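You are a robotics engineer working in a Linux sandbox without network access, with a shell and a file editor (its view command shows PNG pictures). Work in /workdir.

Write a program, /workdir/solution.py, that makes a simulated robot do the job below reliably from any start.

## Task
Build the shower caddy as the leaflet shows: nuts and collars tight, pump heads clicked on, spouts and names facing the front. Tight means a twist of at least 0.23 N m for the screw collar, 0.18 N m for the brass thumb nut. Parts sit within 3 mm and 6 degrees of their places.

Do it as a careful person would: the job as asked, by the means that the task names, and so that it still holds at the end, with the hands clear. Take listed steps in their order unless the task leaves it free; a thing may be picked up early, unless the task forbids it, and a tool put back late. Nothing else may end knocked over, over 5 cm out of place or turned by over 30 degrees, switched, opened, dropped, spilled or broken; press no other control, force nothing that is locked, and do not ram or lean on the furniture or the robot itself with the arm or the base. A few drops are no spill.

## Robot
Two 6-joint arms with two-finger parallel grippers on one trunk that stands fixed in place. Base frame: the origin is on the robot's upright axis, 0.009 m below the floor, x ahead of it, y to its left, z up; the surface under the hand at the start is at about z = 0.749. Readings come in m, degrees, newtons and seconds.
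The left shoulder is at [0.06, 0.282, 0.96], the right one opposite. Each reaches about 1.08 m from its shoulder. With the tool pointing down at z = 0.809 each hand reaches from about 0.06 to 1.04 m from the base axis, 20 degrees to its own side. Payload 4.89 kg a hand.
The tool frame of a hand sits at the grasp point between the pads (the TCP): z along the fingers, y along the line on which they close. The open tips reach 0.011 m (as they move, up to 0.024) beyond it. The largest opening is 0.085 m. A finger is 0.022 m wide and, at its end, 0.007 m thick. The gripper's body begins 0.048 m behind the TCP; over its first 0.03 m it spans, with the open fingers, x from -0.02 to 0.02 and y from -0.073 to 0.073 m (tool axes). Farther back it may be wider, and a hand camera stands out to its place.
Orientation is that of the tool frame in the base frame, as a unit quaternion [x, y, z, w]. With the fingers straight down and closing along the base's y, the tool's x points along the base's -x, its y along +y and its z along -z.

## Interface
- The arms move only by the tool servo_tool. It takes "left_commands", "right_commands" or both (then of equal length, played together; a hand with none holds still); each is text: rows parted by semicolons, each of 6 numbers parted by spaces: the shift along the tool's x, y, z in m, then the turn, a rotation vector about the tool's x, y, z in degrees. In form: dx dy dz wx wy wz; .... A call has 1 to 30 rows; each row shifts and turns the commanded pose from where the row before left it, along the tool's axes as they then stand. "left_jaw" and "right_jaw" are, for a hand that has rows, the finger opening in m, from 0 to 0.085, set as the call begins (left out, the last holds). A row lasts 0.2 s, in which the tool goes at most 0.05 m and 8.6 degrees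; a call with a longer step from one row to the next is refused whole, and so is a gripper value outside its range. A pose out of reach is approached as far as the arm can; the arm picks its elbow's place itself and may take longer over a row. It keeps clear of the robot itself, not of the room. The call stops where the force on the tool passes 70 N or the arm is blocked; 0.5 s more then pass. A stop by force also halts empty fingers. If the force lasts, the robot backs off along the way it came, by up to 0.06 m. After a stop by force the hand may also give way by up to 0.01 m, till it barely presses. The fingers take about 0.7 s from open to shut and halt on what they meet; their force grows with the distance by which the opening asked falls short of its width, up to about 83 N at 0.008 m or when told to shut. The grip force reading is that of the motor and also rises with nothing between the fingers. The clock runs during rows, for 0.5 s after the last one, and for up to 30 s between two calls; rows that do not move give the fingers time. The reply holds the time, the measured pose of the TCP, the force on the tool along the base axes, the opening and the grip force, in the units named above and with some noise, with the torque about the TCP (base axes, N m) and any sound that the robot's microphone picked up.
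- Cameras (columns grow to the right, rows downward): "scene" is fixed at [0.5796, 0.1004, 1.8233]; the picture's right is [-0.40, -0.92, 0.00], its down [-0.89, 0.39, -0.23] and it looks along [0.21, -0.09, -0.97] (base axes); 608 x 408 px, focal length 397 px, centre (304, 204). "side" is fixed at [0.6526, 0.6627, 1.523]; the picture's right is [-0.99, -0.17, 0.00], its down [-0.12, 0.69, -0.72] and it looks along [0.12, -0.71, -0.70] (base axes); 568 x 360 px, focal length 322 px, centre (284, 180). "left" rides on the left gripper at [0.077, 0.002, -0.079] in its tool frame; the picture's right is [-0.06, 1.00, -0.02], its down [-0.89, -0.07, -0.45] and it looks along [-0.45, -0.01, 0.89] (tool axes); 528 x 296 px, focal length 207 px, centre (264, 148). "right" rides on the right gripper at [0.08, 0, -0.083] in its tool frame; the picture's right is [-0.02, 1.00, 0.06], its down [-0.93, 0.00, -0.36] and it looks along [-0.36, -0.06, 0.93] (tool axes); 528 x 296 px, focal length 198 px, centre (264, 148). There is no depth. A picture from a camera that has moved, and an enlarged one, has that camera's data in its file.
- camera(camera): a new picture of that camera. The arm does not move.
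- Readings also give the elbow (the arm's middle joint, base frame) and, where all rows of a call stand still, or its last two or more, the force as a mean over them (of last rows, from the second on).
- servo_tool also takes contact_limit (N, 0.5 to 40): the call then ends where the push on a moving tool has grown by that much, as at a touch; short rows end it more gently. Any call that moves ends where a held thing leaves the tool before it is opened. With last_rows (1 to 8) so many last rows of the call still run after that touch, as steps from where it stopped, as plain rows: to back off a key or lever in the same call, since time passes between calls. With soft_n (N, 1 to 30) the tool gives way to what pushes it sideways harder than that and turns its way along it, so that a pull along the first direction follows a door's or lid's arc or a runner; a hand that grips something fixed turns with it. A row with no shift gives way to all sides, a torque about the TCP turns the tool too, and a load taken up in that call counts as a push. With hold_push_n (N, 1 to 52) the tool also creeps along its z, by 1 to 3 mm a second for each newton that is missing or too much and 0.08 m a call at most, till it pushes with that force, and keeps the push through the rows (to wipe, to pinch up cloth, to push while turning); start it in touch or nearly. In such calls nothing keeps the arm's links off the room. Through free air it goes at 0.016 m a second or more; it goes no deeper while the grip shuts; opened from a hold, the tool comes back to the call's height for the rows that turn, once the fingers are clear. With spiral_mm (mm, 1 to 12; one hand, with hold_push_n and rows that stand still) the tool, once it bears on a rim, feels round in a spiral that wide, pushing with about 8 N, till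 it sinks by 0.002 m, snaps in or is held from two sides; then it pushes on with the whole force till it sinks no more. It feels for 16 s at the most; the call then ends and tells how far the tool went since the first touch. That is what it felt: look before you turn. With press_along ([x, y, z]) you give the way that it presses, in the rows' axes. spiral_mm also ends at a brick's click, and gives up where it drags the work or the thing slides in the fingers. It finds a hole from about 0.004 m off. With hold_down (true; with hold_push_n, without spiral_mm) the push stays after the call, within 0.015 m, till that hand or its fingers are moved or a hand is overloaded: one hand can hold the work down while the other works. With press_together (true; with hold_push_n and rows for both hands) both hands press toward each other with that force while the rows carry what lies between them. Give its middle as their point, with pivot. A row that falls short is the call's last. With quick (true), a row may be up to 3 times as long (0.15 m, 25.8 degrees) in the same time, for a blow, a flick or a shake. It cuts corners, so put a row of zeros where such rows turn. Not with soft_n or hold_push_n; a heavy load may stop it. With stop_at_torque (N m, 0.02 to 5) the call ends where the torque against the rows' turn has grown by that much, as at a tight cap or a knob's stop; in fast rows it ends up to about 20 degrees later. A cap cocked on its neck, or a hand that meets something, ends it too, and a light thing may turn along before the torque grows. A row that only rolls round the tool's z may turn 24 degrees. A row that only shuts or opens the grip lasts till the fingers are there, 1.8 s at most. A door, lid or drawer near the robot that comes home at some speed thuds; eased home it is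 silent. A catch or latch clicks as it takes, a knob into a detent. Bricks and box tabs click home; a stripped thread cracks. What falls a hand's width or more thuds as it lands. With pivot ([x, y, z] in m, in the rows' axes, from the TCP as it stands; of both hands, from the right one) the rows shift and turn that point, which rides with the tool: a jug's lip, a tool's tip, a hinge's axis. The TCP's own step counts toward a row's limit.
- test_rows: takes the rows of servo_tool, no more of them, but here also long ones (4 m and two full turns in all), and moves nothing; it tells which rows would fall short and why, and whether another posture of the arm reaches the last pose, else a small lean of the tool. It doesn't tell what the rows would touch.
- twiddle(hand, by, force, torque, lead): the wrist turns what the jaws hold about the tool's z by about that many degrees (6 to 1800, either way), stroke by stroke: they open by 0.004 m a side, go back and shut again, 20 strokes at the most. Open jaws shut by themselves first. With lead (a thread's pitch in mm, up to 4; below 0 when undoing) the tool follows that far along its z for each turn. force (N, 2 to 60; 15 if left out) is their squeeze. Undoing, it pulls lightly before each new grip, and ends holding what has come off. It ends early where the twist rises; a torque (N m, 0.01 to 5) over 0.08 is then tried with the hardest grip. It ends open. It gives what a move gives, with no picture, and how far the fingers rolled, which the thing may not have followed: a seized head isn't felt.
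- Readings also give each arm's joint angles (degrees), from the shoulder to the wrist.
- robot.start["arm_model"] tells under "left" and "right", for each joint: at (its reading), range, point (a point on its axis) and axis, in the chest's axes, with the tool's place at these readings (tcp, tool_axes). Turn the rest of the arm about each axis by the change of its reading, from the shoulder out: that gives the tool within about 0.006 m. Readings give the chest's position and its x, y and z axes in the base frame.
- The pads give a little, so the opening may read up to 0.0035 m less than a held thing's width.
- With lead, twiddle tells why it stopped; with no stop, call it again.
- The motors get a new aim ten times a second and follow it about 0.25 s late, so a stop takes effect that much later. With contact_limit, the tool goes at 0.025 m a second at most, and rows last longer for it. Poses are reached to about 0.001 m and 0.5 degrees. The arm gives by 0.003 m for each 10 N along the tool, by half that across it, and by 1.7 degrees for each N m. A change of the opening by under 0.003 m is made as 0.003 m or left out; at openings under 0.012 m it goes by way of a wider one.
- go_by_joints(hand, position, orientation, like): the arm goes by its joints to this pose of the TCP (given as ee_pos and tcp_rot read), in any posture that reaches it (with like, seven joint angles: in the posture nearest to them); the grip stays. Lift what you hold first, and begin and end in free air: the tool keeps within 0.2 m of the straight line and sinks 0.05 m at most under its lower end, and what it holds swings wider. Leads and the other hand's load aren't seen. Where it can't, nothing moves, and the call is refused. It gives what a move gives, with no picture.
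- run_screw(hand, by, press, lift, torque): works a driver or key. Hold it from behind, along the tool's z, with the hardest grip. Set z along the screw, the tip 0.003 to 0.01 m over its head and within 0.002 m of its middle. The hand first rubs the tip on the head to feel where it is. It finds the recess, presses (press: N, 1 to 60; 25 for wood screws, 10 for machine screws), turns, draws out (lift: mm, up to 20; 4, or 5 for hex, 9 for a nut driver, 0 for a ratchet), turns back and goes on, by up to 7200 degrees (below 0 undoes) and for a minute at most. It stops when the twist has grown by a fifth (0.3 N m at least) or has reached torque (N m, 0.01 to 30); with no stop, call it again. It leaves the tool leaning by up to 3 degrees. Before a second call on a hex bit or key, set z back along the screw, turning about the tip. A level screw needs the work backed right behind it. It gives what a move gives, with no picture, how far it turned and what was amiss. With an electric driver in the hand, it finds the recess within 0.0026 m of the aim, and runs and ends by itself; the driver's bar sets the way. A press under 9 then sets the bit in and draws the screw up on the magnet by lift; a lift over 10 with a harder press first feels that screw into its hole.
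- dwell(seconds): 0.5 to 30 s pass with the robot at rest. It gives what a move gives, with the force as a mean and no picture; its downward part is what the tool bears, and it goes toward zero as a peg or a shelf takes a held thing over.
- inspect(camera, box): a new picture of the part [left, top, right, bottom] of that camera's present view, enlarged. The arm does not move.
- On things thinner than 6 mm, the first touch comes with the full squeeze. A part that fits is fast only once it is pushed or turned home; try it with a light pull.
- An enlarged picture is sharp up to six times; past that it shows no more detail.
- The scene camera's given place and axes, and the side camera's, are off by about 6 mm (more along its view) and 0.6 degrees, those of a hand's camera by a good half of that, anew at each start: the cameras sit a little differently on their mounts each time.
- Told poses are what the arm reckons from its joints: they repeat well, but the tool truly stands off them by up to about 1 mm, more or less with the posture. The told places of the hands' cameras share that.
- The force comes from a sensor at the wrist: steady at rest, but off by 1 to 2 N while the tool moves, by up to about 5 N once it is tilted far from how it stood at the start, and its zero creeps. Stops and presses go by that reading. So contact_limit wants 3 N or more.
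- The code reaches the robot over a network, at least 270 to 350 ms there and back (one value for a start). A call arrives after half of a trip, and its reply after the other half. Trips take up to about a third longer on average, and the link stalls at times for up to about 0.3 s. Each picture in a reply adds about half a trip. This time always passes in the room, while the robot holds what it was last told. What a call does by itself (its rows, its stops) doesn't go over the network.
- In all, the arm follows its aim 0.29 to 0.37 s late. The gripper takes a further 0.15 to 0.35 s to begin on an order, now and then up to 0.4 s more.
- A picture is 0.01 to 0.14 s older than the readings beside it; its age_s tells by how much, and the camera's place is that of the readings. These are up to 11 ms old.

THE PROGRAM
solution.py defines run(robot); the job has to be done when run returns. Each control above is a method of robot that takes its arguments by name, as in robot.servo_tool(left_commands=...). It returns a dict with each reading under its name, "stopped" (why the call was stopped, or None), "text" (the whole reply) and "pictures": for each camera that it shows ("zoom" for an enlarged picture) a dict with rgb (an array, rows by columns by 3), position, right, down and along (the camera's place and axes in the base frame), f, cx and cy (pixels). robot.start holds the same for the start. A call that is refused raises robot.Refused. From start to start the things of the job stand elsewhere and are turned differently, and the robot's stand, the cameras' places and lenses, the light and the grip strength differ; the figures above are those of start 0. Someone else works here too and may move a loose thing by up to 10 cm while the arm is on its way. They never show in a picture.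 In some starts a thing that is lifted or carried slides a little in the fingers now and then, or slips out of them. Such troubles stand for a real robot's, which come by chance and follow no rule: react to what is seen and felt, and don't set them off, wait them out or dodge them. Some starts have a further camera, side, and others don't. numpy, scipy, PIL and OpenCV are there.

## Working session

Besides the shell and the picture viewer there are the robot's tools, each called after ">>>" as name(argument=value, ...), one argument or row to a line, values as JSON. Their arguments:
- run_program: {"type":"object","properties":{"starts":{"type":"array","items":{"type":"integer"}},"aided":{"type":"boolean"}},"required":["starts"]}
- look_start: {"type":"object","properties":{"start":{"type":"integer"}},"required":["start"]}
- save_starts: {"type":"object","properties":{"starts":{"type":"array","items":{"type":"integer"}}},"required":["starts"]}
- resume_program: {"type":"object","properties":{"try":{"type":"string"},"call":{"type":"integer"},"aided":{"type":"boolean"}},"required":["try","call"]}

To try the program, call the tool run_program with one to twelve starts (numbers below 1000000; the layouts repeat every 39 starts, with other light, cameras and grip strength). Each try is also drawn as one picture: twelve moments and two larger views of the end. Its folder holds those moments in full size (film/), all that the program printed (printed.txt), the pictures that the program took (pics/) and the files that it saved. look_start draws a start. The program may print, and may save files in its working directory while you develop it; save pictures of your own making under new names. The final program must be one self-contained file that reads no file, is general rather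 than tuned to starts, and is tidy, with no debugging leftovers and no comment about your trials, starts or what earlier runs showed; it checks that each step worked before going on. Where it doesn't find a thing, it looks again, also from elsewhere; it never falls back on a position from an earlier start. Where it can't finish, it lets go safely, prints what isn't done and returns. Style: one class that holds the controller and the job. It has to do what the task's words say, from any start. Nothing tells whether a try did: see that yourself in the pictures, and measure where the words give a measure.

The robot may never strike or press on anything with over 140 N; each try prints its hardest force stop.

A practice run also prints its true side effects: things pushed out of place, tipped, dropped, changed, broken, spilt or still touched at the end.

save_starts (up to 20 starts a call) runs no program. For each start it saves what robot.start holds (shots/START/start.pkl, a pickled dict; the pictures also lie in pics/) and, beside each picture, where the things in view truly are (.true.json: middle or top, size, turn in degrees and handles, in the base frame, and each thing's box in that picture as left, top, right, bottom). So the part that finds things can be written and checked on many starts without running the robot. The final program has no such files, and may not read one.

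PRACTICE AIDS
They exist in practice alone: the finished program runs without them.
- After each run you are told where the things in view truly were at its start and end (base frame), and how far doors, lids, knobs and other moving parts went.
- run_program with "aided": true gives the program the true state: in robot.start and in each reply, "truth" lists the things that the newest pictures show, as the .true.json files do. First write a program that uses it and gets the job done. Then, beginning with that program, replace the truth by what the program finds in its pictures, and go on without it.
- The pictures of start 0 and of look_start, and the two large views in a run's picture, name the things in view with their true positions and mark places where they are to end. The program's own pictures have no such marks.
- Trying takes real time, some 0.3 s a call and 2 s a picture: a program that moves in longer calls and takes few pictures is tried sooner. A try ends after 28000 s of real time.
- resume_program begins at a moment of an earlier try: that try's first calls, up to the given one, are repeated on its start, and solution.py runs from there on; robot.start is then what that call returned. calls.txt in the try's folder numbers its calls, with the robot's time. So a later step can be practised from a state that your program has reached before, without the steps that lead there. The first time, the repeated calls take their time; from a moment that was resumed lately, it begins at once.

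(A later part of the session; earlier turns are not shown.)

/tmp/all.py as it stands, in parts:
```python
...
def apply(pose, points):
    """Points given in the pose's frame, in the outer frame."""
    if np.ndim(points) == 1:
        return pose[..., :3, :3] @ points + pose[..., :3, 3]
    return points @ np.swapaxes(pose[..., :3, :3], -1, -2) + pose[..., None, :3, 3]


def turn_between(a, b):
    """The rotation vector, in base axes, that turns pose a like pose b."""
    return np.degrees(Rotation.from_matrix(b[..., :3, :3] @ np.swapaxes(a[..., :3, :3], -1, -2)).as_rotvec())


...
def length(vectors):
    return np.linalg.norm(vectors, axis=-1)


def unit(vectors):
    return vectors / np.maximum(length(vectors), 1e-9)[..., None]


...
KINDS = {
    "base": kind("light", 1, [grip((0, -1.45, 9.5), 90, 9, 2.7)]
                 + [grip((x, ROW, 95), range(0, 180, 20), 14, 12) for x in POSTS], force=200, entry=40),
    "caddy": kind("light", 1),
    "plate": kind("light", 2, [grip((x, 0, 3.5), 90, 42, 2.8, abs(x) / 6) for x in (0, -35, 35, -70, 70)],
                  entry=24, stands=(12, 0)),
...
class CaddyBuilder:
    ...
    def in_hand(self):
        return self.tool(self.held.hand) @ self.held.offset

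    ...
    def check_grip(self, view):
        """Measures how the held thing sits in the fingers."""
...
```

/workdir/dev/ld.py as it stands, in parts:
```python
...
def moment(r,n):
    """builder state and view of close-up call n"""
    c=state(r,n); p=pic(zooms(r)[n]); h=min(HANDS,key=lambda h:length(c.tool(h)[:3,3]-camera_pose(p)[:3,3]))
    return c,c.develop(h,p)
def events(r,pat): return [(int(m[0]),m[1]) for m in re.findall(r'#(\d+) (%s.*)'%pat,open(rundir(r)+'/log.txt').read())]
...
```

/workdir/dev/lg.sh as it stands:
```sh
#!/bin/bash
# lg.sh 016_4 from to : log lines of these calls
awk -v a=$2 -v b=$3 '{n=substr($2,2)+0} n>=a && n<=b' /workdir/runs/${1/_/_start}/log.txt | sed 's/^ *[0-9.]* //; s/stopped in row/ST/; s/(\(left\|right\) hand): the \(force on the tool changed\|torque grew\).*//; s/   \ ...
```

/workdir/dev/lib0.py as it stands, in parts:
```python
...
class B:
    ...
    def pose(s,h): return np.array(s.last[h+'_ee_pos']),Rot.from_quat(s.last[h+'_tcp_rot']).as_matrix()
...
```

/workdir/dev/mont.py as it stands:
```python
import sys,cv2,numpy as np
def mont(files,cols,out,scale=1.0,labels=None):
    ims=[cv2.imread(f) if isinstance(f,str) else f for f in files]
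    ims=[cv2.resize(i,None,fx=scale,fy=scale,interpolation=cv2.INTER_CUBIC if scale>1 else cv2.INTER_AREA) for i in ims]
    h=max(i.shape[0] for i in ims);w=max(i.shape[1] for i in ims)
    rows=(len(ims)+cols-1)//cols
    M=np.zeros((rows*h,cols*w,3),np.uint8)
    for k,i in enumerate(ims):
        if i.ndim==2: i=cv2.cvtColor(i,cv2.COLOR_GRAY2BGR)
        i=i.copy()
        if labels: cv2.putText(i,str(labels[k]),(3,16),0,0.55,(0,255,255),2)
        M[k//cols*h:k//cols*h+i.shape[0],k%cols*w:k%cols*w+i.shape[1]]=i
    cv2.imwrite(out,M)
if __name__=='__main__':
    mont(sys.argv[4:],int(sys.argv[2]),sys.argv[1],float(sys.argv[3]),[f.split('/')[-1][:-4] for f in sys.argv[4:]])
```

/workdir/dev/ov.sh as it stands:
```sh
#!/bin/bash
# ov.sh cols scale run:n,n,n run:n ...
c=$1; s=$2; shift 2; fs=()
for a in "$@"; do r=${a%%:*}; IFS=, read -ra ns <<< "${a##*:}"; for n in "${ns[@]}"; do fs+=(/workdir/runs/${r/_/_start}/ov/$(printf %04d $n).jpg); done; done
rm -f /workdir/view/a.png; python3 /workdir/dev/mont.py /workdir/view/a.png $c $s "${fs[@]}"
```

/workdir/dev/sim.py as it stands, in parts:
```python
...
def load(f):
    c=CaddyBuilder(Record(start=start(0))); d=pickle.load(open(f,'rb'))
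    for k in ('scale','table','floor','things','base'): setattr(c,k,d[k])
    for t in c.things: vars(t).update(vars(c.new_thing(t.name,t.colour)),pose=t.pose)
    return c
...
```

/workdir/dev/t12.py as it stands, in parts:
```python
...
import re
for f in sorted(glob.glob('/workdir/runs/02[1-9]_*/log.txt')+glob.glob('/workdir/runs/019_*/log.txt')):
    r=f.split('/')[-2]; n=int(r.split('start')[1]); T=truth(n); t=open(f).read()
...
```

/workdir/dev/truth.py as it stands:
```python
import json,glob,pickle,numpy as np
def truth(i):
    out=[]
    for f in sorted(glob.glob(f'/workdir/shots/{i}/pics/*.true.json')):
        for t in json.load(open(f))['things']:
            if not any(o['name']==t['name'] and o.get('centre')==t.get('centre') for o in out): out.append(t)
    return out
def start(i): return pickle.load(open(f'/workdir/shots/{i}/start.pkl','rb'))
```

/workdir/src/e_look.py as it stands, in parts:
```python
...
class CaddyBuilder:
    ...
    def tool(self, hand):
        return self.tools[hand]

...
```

View /workdir/view/a.png

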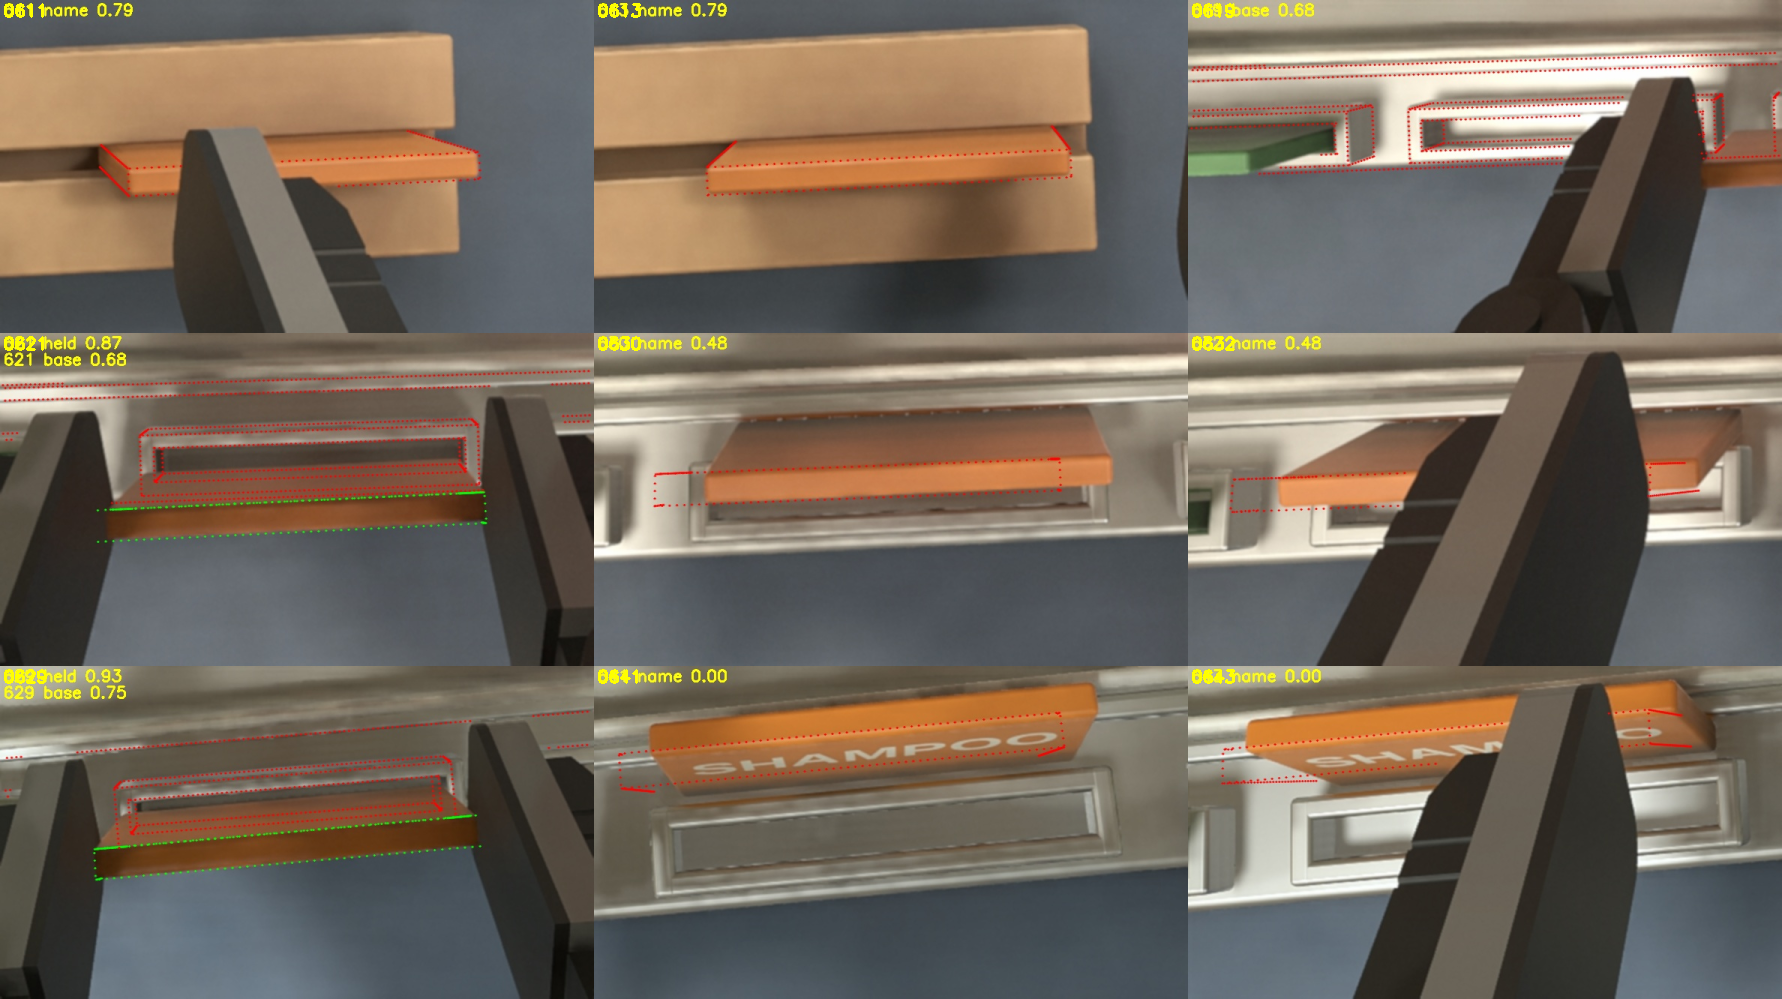

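```bash
cd /workdir/dev && cat > t13.py <<'EOF'
import re,glob
rows=[]
for f in sorted(glob.glob('/workdir/runs/02[5-9]_*/log.txt')+glob.glob('/workdir/runs/03*/log.txt')):
    r=f.split('/')[-2].replace('start',''); tilt=None; cur=None
    for l in open(f):
        m=re.search(r'HOVER name (\w+).* tilt (\S+) closing \S+ \S+ at (\[.*\])',l)
        if m: tilt=int(m[2]); col=m[1][0]; at=m[3].split()[-1]
        m=re.search(r'#(\d+) grip name (.*)',l)
        if m: cur=[tilt,r,m[1],col,at,re.sub(r' +',' ',m[2]),0]; rows.append(cur)
        if cur and 'feel True' in l: cur[6]+=1
        if cur and 'SEEK' in l: cur.append(re.sub(r' +',' ',l.split('SEEK')[1].split(']')[0])); cur=None
        if 'HOVER' in l: cur=None
import numpy as np
for c in sorted(rows,key=lambda c:c[0]):
    if c[0]>10 or c[0]<-25 or c[6]>2 or float(c[5][:4])<.7: print(*c)
print(len(rows),sum(-25<=c[0]<=10 for c in rows))
EOF
python3 t13.py
```

```text
-40 030_24 635 g 14.3] 0.72 foot [-0.5 -0.3 -0.2] [-0.1 0. 0. ] 1
-40 030_32 720 g 21.6] 0.75 foot [-0.2 -0. 0.2] [-0.2 -0.7 0.2] 4  True [-0.5 -0.8 0.3
-35 030_35 731 o 25.2] 0.70 foot [-3.4 -0. 2. ] [ 0.8 -9. 1. ] 1  True [0.3 0.1 0.9
-30 025_36 672 o 24.] 0.70 foot [ 0. 0. -0.1] [0.1 0.9 0.1] 1  True [ 0.2 -0.3 0.1
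-15 025_29 570 g 21.3] 0.64 foot [-0.6 -0.1 0.4] [ 0.1 -0.4 0.2] 0  True [-0.1 -0.3 -0.1
-15 028_48 647 g 21.9] 0.74 foot [0.7 0.1 0.2] [0.1 0.4 0.5] 20  False [ 0.3 1.5 10.2
-15 028_6 585 g 21.6] 0.69 foot [-0.5 -0.1 0.1] [-0. -0.1 -0.3] 0  True [0.9 0.1 0.1
-15 028_72 554 o 20.7] 0.75 foot [-1. -0.3 0. ] [0.2 0.1 0.7] 13  True [ 1.5 -0. -1.1
-15 030_24 776 p 25.5] 0.64 foot [-0.8 0.1 0.2] [ 0.1 -0.3 0.3] 0  True [ 0.1 -0.8 0.3
-15 030_38 730 p 26.8] 0.68 foot [-0.8 0.1 0.3] [ 0. -0.9 0.2] 0  True [ 0.7 0.2 -0.3
-5 028_6 605 o 21.6] 0.68 foot [-0.8 0.1 0.8] [ 0. -1.3 0.1] 0
0 025_49 612 p 20.6] 0.66 foot [-0.5 -0.2 -0.1] [ 0. 0.7 -0.6] 0  True [0.4 0.1 0.2
0 030_35 575 g 22.2] 0.11 foot [0. 0. 0.] [0. 0. 0.] 11  True [0.1 0.5 0.8
0 030_38 640 g 23.5] 0.66 foot [-0.5 -0. 0.2] [ 0. -0.9 -0.2] 0
0 030_38 677 o 26.8] 0.63 foot [2.6 0.1 2.2] [-0. 7.4 0.6] 0  True [-0.2 -0.3 -0.8
5 025_36 654 o 24.] 0.65 foot [-0.5 0.1 -0.3] [ 0.1 0.9 -0.6] 0  True [ 0. -0. -0.1
10 030_38 713 p 23.5] 0.55 foot [-0.8 0.1 -0.1] [-0.2 -0.5 0.7] 1  True [ 0.4 0.1 -0.3
30 025_47 601 g 23.5] 0.73 foot [-0.4 -0.3 0. ] [-0.3 -0.1 0.5] 1  True [0.6 1. 0.7
30 028_19 547 g 26.8] 0.78 foot [-0.3 0. 0.1] [-0.1 -0.4 0.1] 1  True [-0.3 -0.1 0.2
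30 030_31 621 o 24.5] 0.87 foot [-2.4 -1. -6.1] [ 0.1 -11.9 -0.3] 4  True [ 3.3 -0.8 3.2
30 030_35 629 o 25.2] 0.93 foot [-4.2 0.3 -3.1] [ 0.1 -11.1 -0.2] 5  True [ 2. -0.6 1.3
35 030_32 522 g 20.6] 0.79 foot [ 3. -0.4 -7.7] [-0.1 -5.8 0.2] 20  False [-1.5 0.3 8.1
35 030_32 557 g 20.6] 0.80 foot [ 0. 0. -0.] [ 0. 0. -0.] 22  False [-0.7 0.5 7.7
35 030_32 594 g 20.6] 0.78 foot [ 0.1 -0. 0.1] [ 0.1 -0. -0.1] 21  False [-0.5 0.2 7. 
35 030_32 629 g 20.6] 0.75 foot [0. 0. 0.1] [ 0. -0. -0.] 20  False [1.1 1.3 9.6
35 030_32 662 g 20.6] 0.77 foot [-39.3 -1.9 45.2] [-0.5 0.1 0.6] 0
35 030_37 578 g 22.3] 0.76 foot [ 2.5 0.3 -7.3] [-0.1 -6.1 0.2] 20  False [-0.1 0.1 8.7
35 030_37 613 g 22.3] 0.83 foot [-10.4 6. 10.4] [-0.3 -3.1 0.4] 1  True [-0.3 0. 2.5
45 030_24 701 g 5.1] 0.83 foot [-0.7 -0.2 1. ] [ 0. -0.3 -0.1] 0
45 030_24 717 g 23.5] 0.75 foot [-0.9 0.1 0.5] [ 0.2 -0.2 0.3] 0  True [0.7 0.3 0.1
50 030_37 739 g 23.3] 0.78 foot [-0.4 0.2 0.7] [-0.1 0. -0. ] 20  False [-1.1 -0.5 10.1
50 030_37 774 g 23.3] 0.79 foot [-0.2 -0.1 0.3] [-0.1 0.1 -0.2] 20  False [ 1. 0.2 10.1
50 030_37 809 g 23.3] 0.80 foot [-0. -0.1 0.3] [0. 0. 0.] 20  False [1.9 0.6 9.8
50 030_37 842 g 23.3] 0.85 foot [-0.5 -0.2 0.8] [-0.1 -0.2 -0.1] 0
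83 62
```

```bash
cd /workdir/dev && ./ov.sh 3 0.75 028_48:647 028_72:554 030_35:575 030_38:677,713 030_32:522 030_37:578,739 028_19:547; ./lg.sh 028_72 546 580 140 | grep -v '^#[0-9]* [lr] '
```

```text
#547 fit name orange 0.76 [840.7 -356.1 739.2] h-80.6 t0.0 moved [1.2 -0.3 -1.9] [-0. -0. -0.1] [547, 545]
#549 feel False [0.5 -0.1 -0.6]
#554 grip name 0.75 foot [-1. -0.3 0. ] [0.2 0.1 0.7]
#554 fit base light 0.74 [718.6 180.5 735.9] h-89.3 t0.1 moved [-1.4 0.4 1.2] [0. 0. -0.] [554, 552]
#556 feel True [0.3 0.3 7.6]
#557 feel True [0. 0. 7.5]
#559 feel True [0.5 0.1 7.7]
#560 feel True [-0.1 -0.1 7.6]
#562 feel True [-0.6 0.6 7.5]
#563 feel True [-0.1 -0.1 7.4]
#565 feel True [0.9 -0.5 7.6]
#566 feel True [0. 0.1 7.6]
#568 feel True [-0.2 0.5 7.5]
#569 feel True [-0.1 0. 7.4]
#571 feel True [0.5 0.2 7.7]
#572 feel True [-0.2 -0.2 7.5]
#574 feel True [0.3 -0.1 6.9]
#575 feel False [0.1 0.1 -0.1]
#575 SEEK True [1.5 -0. -1.1] [-0. 0.2 0.1]
#580 fit name orange 0.78 [664. 179.9 740.9] h-88.7 t0.1 moved [-0. 0.1 -0.7] [-0. -0. 0.5] [578, 580]
#580 NAME orange [0. 0. 0.]
#580 == STEP name pink [70. -58.1 6. ] real 1556 cpu 85
```

View /workdir/view/a.png

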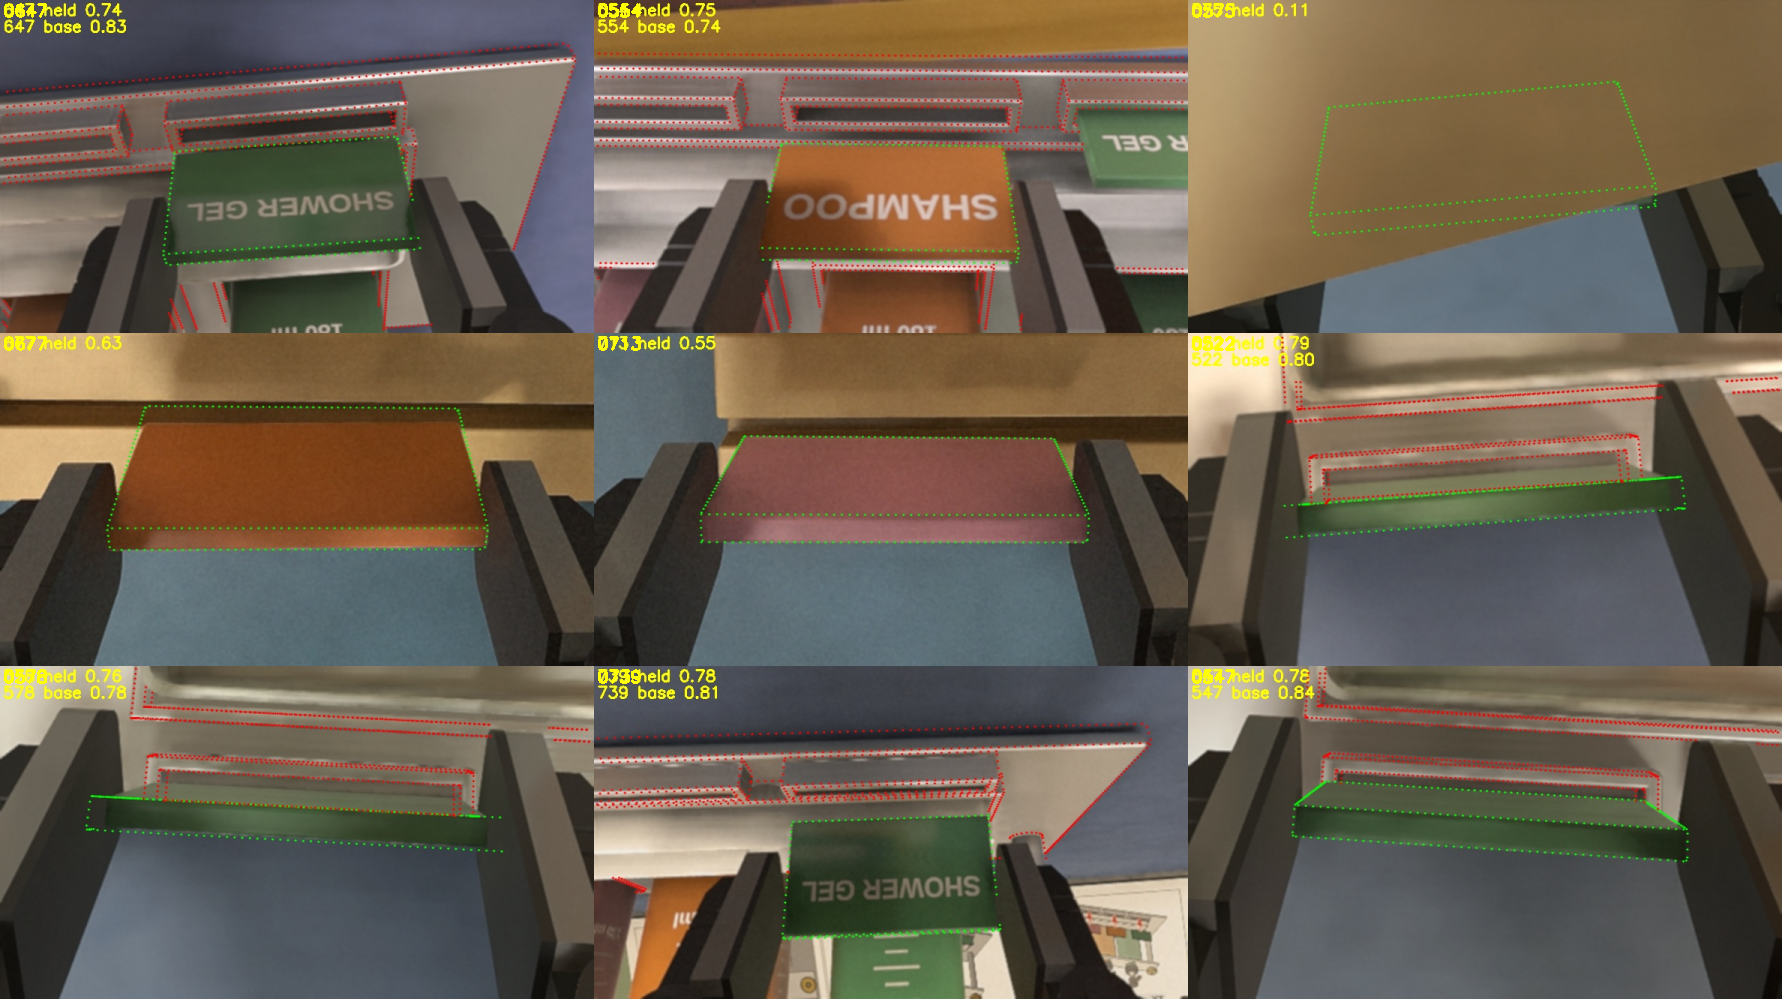

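```bash
cd /workdir/dev && cat > t14.py <<'EOF'
from ld import *
import collections
D=collections.defaultdict(list); N=collections.Counter()
for f in sorted(glob.glob('/workdir/runs/02[1-9]_*/log.txt')+glob.glob('/workdir/runs/03*/log.txt')):
    r=f.split('/')[-2].replace('start',''); cur=None; lines=open(f).read().split('\n')
    for l in lines:
        m=re.search(r'#(\d+) grip (\w+) (\S+) foot \[(.*?)\]',l)
        if m: cur=Record(n=int(m[1]),name=m[2],t=[],host=False,big=max(abs(float(x)) for x in m[4].split())>2.2)
        if not cur: continue
        if ' fit ' in l: cur.host=True
        m=re.search(r'   \. (.) ',l)
        if m: cur.hand={'l':'left','r':'right'}[m[1]]
        m=re.search(r'feel (\w+) \[(.*)\]',l)
        if m: cur.t.append(float(m[2].split()[2])-1)
        m=re.search(r'SEEK (\w+) \[(.*?)\]',l)
        if m and cur.host and not cur.big:
            N[cur.name]+=1
            if len(cur.t)>2:
                d=pickle.load(open(f[:-7]+'ov/%04d.pkl'%cur.n,'rb')); T=d['tools'][cur.hand]; P=T@d['held'].offset; ray=P[:3,3]-(T@d['mount'][cur.hand])[:3,3]; h=unit(ray[:2]); o=np.array(m[2].split(),float)
                D[cur.name].append('%s#%d %s n%d tan%.1f touch%+.1f along%+.1f side%+.1f z%+.1f'%(r,cur.n,m[1][0],len(cur.t),length(ray[:2])/-ray[2],cur.t[1]-KINDS[cur.name].entry*d['scale'],o[:2]@h,h[0]*o[1]-h[1]*o[0],o[2]))
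            cur=None
        if 'HOVER' in l: cur=None
for k in N: print(k,N[k],len(D[k])); [print('   ',x) for x in D[k]]
EOF
python3 t14.py
```

```text
tray 31 3
    028_19#43 T n6 tan0.7 touch+1.2 along-0.1 side-0.3 z+2.7
    028_24#43 T n7 tan0.6 touch-1.2 along-1.9 side+0.7 z+2.2
    028_25#70 T n15 tan0.7 touch-1.4 along-1.1 side+0.7 z+3.5
bottle 91 2
    021_23#94 T n8 tan1.0 touch-1.0 along-2.4 side-0.2 z+0.8
    024_22#299 T n4 tan0.0 touch+0.3 along+0.7 side-1.6 z+1.7
plate 27 1
    028_18#129 T n4 tan1.0 touch+0.3 along+0.1 side-0.4 z+0.5
nut 55 13
    021_33#208 T n10 tan0.7 touch-0.6 along+0.1 side+1.4 z-1.7
    024_20#491 F n20 tan0.9 touch-0.0 along-0.1 side+0.8 z+14.3
    024_20#526 T n18 tan0.9 touch-0.5 along-0.8 side-0.8 z-0.0
    024_27#476 F n20 tan1.4 touch-1.6 along+1.5 side-0.6 z+14.8
    025_29#226 T n8 tan1.0 touch-0.6 along+0.5 side+0.1 z+0.9
    028_48#147 T n12 tan1.3 touch-0.2 along-0.9 side+0.5 z+1.2
    028_6#237 T n14 tan0.8 touch-0.3 along-0.2 side+2.5 z+0.4
    028_72#209 T n4 tan0.8 touch+1.3 along-1.3 side-0.4 z+0.5
    030_28#224 T n6 tan1.0 touch-0.8 along+0.1 side+1.2 z-0.7
    030_37#155 F n20 tan0.9 touch-1.8 along-1.4 side+0.1 z+12.2
    030_37#190 T n6 tan0.9 touch-1.7 along+1.1 side-1.3 z-1.1
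    030_38#180 T n3 tan2.0 touch-5.1 along-0.7 side-0.7 z+2.4
    030_38#277 T n4 tan0.9 touch-0.0 along-0.6 side+1.7 z+0.7
pump 73 0
collar 69 0
head 70 1
    024_27#940 T n10 tan1.3 touch-0.7 along-0.3 side-0.3 z+3.2
name 73 16
    021_21#649 F n20 tan1.2 touch-1.6 along-0.1 side-0.1 z+8.7
    021_23#656 F n20 tan1.3 touch+0.0 along-1.3 side+0.5 z+9.8
    021_23#691 F n20 tan1.4 touch-0.3 along+0.3 side+0.1 z+9.9
    021_23#774 T n7 tan1.0 touch-1.5 along-1.1 side-0.1 z+0.2
    021_33#595 T n3 tan1.0 touch-1.6 along-0.6 side-0.5 z-0.1
    021_33#634 T n8 tan1.1 touch-0.8 along+1.4 side-0.9 z+0.3
    024_20#241 T n11 tan0.7 touch-2.1 along+1.2 side+0.0 z+4.8
    024_26#98 T n12 tan4.6 touch-0.9 along+1.4 side-0.6 z+0.7
    028_48#647 F n20 tan1.1 touch-1.1 along+0.1 side+1.5 z+10.2
    028_72#554 T n14 tan1.1 touch-1.0 along+1.5 side+0.0 z-1.1
    030_32#557 F n22 tan0.0 touch+6.4 along+0.8 side-0.2 z+7.7
    030_32#594 F n21 tan0.0 touch-0.4 along+0.5 side-0.0 z+7.0
    030_32#720 T n5 tan0.2 touch-1.5 along-0.3 side-0.9 z+0.3
    030_37#739 F n20 tan3.2 touch+0.2 along-1.1 side-0.6 z+10.1
    030_37#774 F n20 tan3.2 touch+0.3 along+1.0 side+0.3 z+10.1
    030_37#809 F n20 tan3.2 touch+0.5 along+1.8 side+0.8 z+9.8
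```

```bash
cd /workdir/dev && cat > t15.py <<'EOF'
from ld import *
import ld, multiprocessing as mp
R=ld.refine
def go(a):
    r,n,e=a
    try: c,v=moment(r,n)
    except Exception as x: return None
    res=[]
    def rf(*a,**k): q=R(*a,**k); res.append(q); return q
    ld.refine=rf; P=c.in_hand(); t=c.held.thing
    try: c.check_grip(v)
    except RuntimeError: pass
    ray=unit(apply(P,t.middle)-v.pose[:3,3])
    return '%s#%d %s sin%.2f '%(r,n,t.name,length(ray[:2]))+' | '.join('%.2f %s %.0f'%(q[0],np.round(apply(q[1]-P,c.held.point),1),turn_between(P,q[1])@v.tool[:3,1]) for q in res)+'  LOG '+e[5:].split('foot')[0] if len(res)>1 and res[1][0]>max(res[0][0]+.08,.5) else None
jobs=[]
for f in sorted(glob.glob('/workdir/runs/02[1-9]_*/log.txt')+glob.glob('/workdir/runs/03*/log.txt')):
    r=f.split('/')[-2].replace('start','')
    for n,e in events(r,'grip \w+ \S+ foot'):
        a=[np.array(x.split(),float) for x in re.findall(r'\[(.*?)\]',e)]
        if abs(a[0]).max()>2 or abs(a[1][:2]).max()>2.5: jobs.append((r,n,e))
print(len(jobs))
for x in mp.Pool(2).imap(go,jobs):
    if x: print(x)
EOF
time python3 t15.py
```

```text
29
021_23#724 name sin0.86 0.42 [-0.  0. -0.] -0 | 0.72 [ 1.2 -0.7 -0.2] -12  LOG name 0.72 
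024_22#114 name sin0.28 0.41 [ 0.2  0.1 -0.1] -0 | 0.55 [-1.1  4.1  3.2] 13  LOG name 0.78 
025_24#109 bottle sin0.70 0.44 [-0.3 -0.1  0.1] 0 | 0.62 [ 0.1 -0.2 -5.8] -1  LOG bottle 0.62 
025_36#607 head sin0.73 0.43 [ 0.1  0.  -0.1] -0 | 0.55 [-0.1 -0.  -0.2] -7  LOG head 0.55 
028_18#512 head sin0.54 0.60 [-0.3  0.  -0.1] -0 | 0.68 [-0.5 -0.1 -0. ] -7  LOG head 0.68 
028_19#435 head sin0.74 0.37 [-0.1  0.  -0.1] 0 | 0.57 [ 0.   0.  -0.3] -4  LOG head 0.57 
028_19#518 head sin0.79 0.36 [-0.   0.1 -0.1] -0 | 0.63 [ 0.3  0.2 -0.3] -3  LOG head 0.63 
028_48#469 head sin0.82 0.33 [-0.2  0.2 -0.2] 0 | 0.50 [ 0.3 -0.  -1. ] -8  LOG head 0.50 
028_48#579 head sin0.77 0.41 [0.6 0.2 0.2] -0 | 0.58 [ 0.3 -0.1 -0.1] -10  LOG head 0.58 
028_48#604 head sin0.71 0.50 [0.5 0.3 0. ] -1 | 0.69 [ 0.6  0.3 -0.1] -3  LOG head 0.69 
028_69#191 bottle sin0.91 0.69 [-0.8  0.1  0.2] 1 | 0.80 [-0.7  0.3 -0.7] 1  LOG bottle 0.80 
028_69#545 collar sin0.78 0.14 [ 0.2 -0.   0. ] 0 | 0.69 [-0.5 -0.1  3.3] -1  LOG collar 0.69 
028_72#462 head sin0.55 0.45 [-0.5 -0.3 -0.2] -0 | 0.63 [-0.3 -0.4 -0.6] -4  LOG head 0.63 
030_24#651 name sin0.79 0.59 [ 0.3  0.2 -0.3] -1 | 0.73 [ 1.  -0.1 -0.8] -3  LOG name 0.73 
030_31#621 name sin0.20 0.46 [-0.2  0.1 -0. ] 0 | 0.87 [-0.1  1.1  3.6] -12  LOG name 0.87 
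030_32#522 name sin0.11 0.70 [-0.1 -0.1 -0.1] -0 | 0.79 [0.3 0.3 7.9] -6  LOG name 0.79 
030_32#662 name sin0.04 0.63 [ 0.2 -0.  -0. ] -0 | 0.77 [  0.1  -1.7 -59.9] 0  LOG name 0.77 
030_35#629 name sin0.19 0.70 [ 0.2 -0.1 -0.2] -0 | 0.93 [-0.3 -0.3  0.1] -11  LOG name 0.93 
030_35#731 name sin0.91 0.47 [ 0.8 -0.1 -0.2] -1 | 0.70 [-0.   0.1  0. ] -9  LOG name 0.70 
030_37#578 name sin0.11 0.65 [-0.   0.4 -0.2] -1 | 0.76 [ 0.1 -0.3  7.3] -6  LOG name 0.76 
030_37#613 name sin0.04 0.67 [ 0.4 -0.   0. ] 0 | 0.83 [ -0.2  -6.1 -14.7] -3  LOG name 0.83 
030_37#666 name sin0.77 0.37 [-0.2 -0.1  0.1] 0 | 0.77 [0.7 1.9 1.9] 4  LOG name 0.77 
030_38#677 name sin0.55 0.54 [ 0.1 -0.  -0.1] 1 | 0.63 [-0.8 -0.1 -2.4] 7  LOG name 0.63 /workdir/dev/t15.py:18: SyntaxWarning: invalid escape sequence '\w'
  for n,e in events(r,'grip \w+ \S+ foot'):

real	0m2.364s
user	0m3.538s
sys	0m0.183s
```

```bash
cd /workdir/dev && ./lg.sh 030_24 620 660 150 | grep -v '^#[0-9]* [lr] '; echo; ./lg.sh 030_37 654 674 150 | grep -v '^#[0-9]* [lr] '; ./ov.sh 3 0.75 030_24:625,635,645,651,656,658 030_37:660,666,671 2>&1 | tail -1; ls ../runs/030_start24/ov/06[2-5]*.jpg ../runs/030_start37/ov/06[5-7]*.jpg | sed 's/.*ov.//' | tr '\n' ' '
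```

```text
#621 EXAM name [676.6 14. 744.1] h5.7 t89.7 -> name 0.89 [676.4 13.4 745.3] h5.5 t89.2 [621, 619]
#621 LOOK s=1.0219 z=743.0 missing []
#621 == STEP name green [-70. -58.1 6. ] real 1827 cpu 101
#625 fit name green 0.78 [676.9 14. 745.9] h5.9 t90.5 moved [0.5 0.6 0.2] [1.3 -0.1 0.2] [625, 623]
#625 NAME green [0. 0. 0.]
#625 STOP [684. 0. 743.] h-150.0 t0.0
#625 HOVER name green [676.9 14. 745.9] h5.9 t90.5 right tilt -40 closing 180 180 at [0. 0. 14.3] cost 63
#630 fit name green 0.84 [676.6 13.5 744.3] h5.5 t89.2 moved [-0.3 -0.6 -1.2] [-1.4 0.4 0.1] [630, 628]
#632 feel False [-0.5 0.5 -0.4]
#635 grip name 0.72 foot [-0.5 -0.3 -0.2] [-0.1 0. 0. ]
#637 feel True [0.4 0.2 3.6]
#639 HOVER name green [684. 0. 743.] h-150.0 t0.0 left tilt -15 closing 180 180 at [0. 0. 22.5] cost 8
#644 fit name green 0.85 [686.2 0.9 743.9] h-150.4 t0.1 moved [2.2 0.9 0.9] [-0.1 -0. -0.4] [644, 642]
#646 feel False [-0.3 0. 0.4]
#651 grip name 0.73 foot [-1.8 -0.1 1.2] [-0.1 -2.8 -0.4]
#651 fit base light 0.81 [904.6 -26. 743.9] h-84.7 t0.0 moved [0.5 1.2 -0.5] [-0. 0. -0.] [651, 649]
#653 feel False [0.5 -0.4 1.6]
#653 SEEK True [0.5 -0.4 0.6] [0.1 0. 0.1]
#658 fit name green 0.79 [838.1 39.4 750.1] h-84.7 t0.0 moved [-0.8 -0.4 0.1] [-0. -0. -0.1] [656, 658]
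#658 NAME green [-179.2 -16.6 0. ]
#658 !!! insert RuntimeError('the name sits askew')

#655 FOLLOW [-1.4 1. -0. ] [0. 0. -0.1]
#655 LOOK s=1.0120 z=738.0 missing []
#655 == STEP name green [-70. -58.1 6. ] real 1730 cpu 75
#655 HOVER name green [807. 137.1 743.3] h-93.8 t0.0 left tilt -15 closing 180 180 at [0. 0. 22.3] cost 8
#659 fit name green 0.11 [815.1 139.5 742.5] h-96.2 t7.7 moved [8.1 0.6 -0.9] [7.7 0.5 -2.4] [659, 657]
#661 feel False [0.8 0.2 2.7]
#666 grip name 0.77 foot [0.5 2. -2.1] [-0.3 4.3 -0.8]
#666 fit base light 0.55 [861.9 60.1 739.3] h-93.3 t0.1 moved [2.2 -0.3 2.1] [-0. 0. 0.2] [666, 664]
#668 feel True [0.2 -0. 4.9]
#668 SEEK True [0.4 0.1 4. ] [0.2 -0.2 0.2]
#673 !!! fit RuntimeError('the name is not where it should be')
#673 fit name green 0.01 [807.3 134.2 745.4] h-93.3 t0.1 moved [0. 0. 0.] [0. 0. 0.] [671, 673]

0621.jpg 0623.jpg 0625.jpg 0628.jpg 0630.jpg 0635.jpg 0642.jpg 0644.jpg 0649.jpg 0651.jpg 0656.jpg 0658.jpg 0657.jpg 0659.jpg 0664.jpg 0666.jpg 0671.jpg 0673.jpg 
```

```bash
cd /workdir/dev && ./ov.sh 3 0.7 030_24:625,651,656 030_37:620,659,666,671; ./lg.sh 030_24 690 726 150 | grep -v '^#[0-9]* [lr] '; ./lg.sh 030_37 880 890 170
```

```text
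#692 FOLLOW [-0.4 -1.1 0. ] [-0. -0. -0.1]
#692 LOOK s=1.0219 z=743.3 missing []
#692 == STEP name green [-70. -58.1 6. ] real 1925 cpu 111
#692 STOP [691.2 11.6 745.3] h30.0 t90.0
#692 HOVER name green [838.1 39.4 778.7] h-115.9 t180.0 right tilt 45 closing 0 0 at [0. 0. 5.1] cost 64
#696 fit name green 0.79 [837.2 38.1 778.6] h116.2 t178.0 moved [-0.4 -1.2 -0. ] [0.6 -2. 0.7] [696, 694]
#698 feel False [-0.3 0.5 -0.1]
#701 grip name 0.83 foot [-0.7 -0.2 1. ] [0. -0.3 -0.1]
#703 feel False [-0.3 -0.1 0.4]
#705 HOVER name green [691.2 11.6 745.3] h30.0 t90.0 right tilt 45 closing 180 180 at [0. 0. 23.5] cost 64
#710 fit name green 0.86 [692.2 11.6 745.3] h31.0 t91.2 moved [1. -0. -0.3] [-1.5 0.3 0. ] [710, 708]
#712 feel False [-0.2 -0.1 0.2]
#717 grip name 0.75 foot [-0.9 0.1 0.5] [0.2 -0.2 0.3]
#717 fit base light 0.81 [903.1 -27. 743.8] h-84.7 t0.0 moved [-1.1 0.1 -0.1] [-0. 0. -0.] [717, 715]
#719 feel False [0.4 0.2 0.9]
#719 SEEK True [0.7 0.3 0.1] [0.1 -0.5 0.1]
#724 fit name green 0.77 [837.4 39.1 749.5] h-85.0 t0.0 moved [-0.1 0.2 -0.4] [0. -0. -0.3] [722, 724]
#724 NAME green [0. 0. 0.]
#724 == STEP name orange [0. -58.1 6. ] real 1986 cpu 118
#880 FOLLOW [-0.8 -0.1 0. ] [-0. -0. 0.1]
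#880 LOOK s=1.0120 z=738.9 missing []
#880 == STEP name green [-70. -58.1 6. ] real 2208 cpu 104
#880 HOVER name green [657.7 208.2 740.6] h-60.4 t88.4 left tilt 50 closing 180 180 at [0. 0. 23.3] cost 67
#881 l 24 left_=0.0666 [652.5 277.8 798. ] F [-0.2 0.7 1.3] T -0.06 -0.09 0.07 gap 66.8 0 e70 s16
#883 l 4 [683.7 224.1 801.8] F [-0.6 1.7 1.4] T -0.14 -0.12 0.19 gap 66.8 0 e61 s19
#884 fit name green 0.86 [657.1 208.9 740.8] h-59.9 t89.2 moved [-0.6 0.8 0. ] [-0.2 0.8 0.2] [884, 882]
#885 l 4 [684.8 225. 781.8] F [-0.7 1.2 1.1] T -0.09 -0.11 0.15 gap 66.8 0 e61 s19
#886 l 5 conta=6 [683.7 226. 762.6] F [0.1 1.2 1.5] T -0.07 -0.07 0.12 gap 66.8 0 e61 s18
#886 feel False [-0.1 0.4 0.2]
#887 l 1 left_=0.0462 [684.4 226.4 764.2] F [-0.6 1.3 1.3] T -0.17 -0.04 0.17 gap 45.6 0 e61 s18 ST 1 (left hand): the held thing left the tool; the commanded pose is now
#887 !!! take RuntimeError('ST 1 (left hand): the held thing left the tool; the commanded pose is now the measured one')
#888 l 1 left_=0.0546 [684.4 226.4 764.3] F [-1. 1.3 0.4] T -0.15 -0.06 0.19 gap 54.8 0 e61 s18
#889 l 3 [684.5 226.2 794.1] F [-0.3 0.5 1.2] T -0.04 -0.08 0.04 gap 54.8 0 e60 s18
#890 l 25 left_=0.085 right=0.085 [420.5 599.7 1100.2] F [-1. -0.7 0.9] T 0.09 -0.13 0.01 gap 85.2 0 e109 s-46
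#890 END real 2225 cpu 105
```

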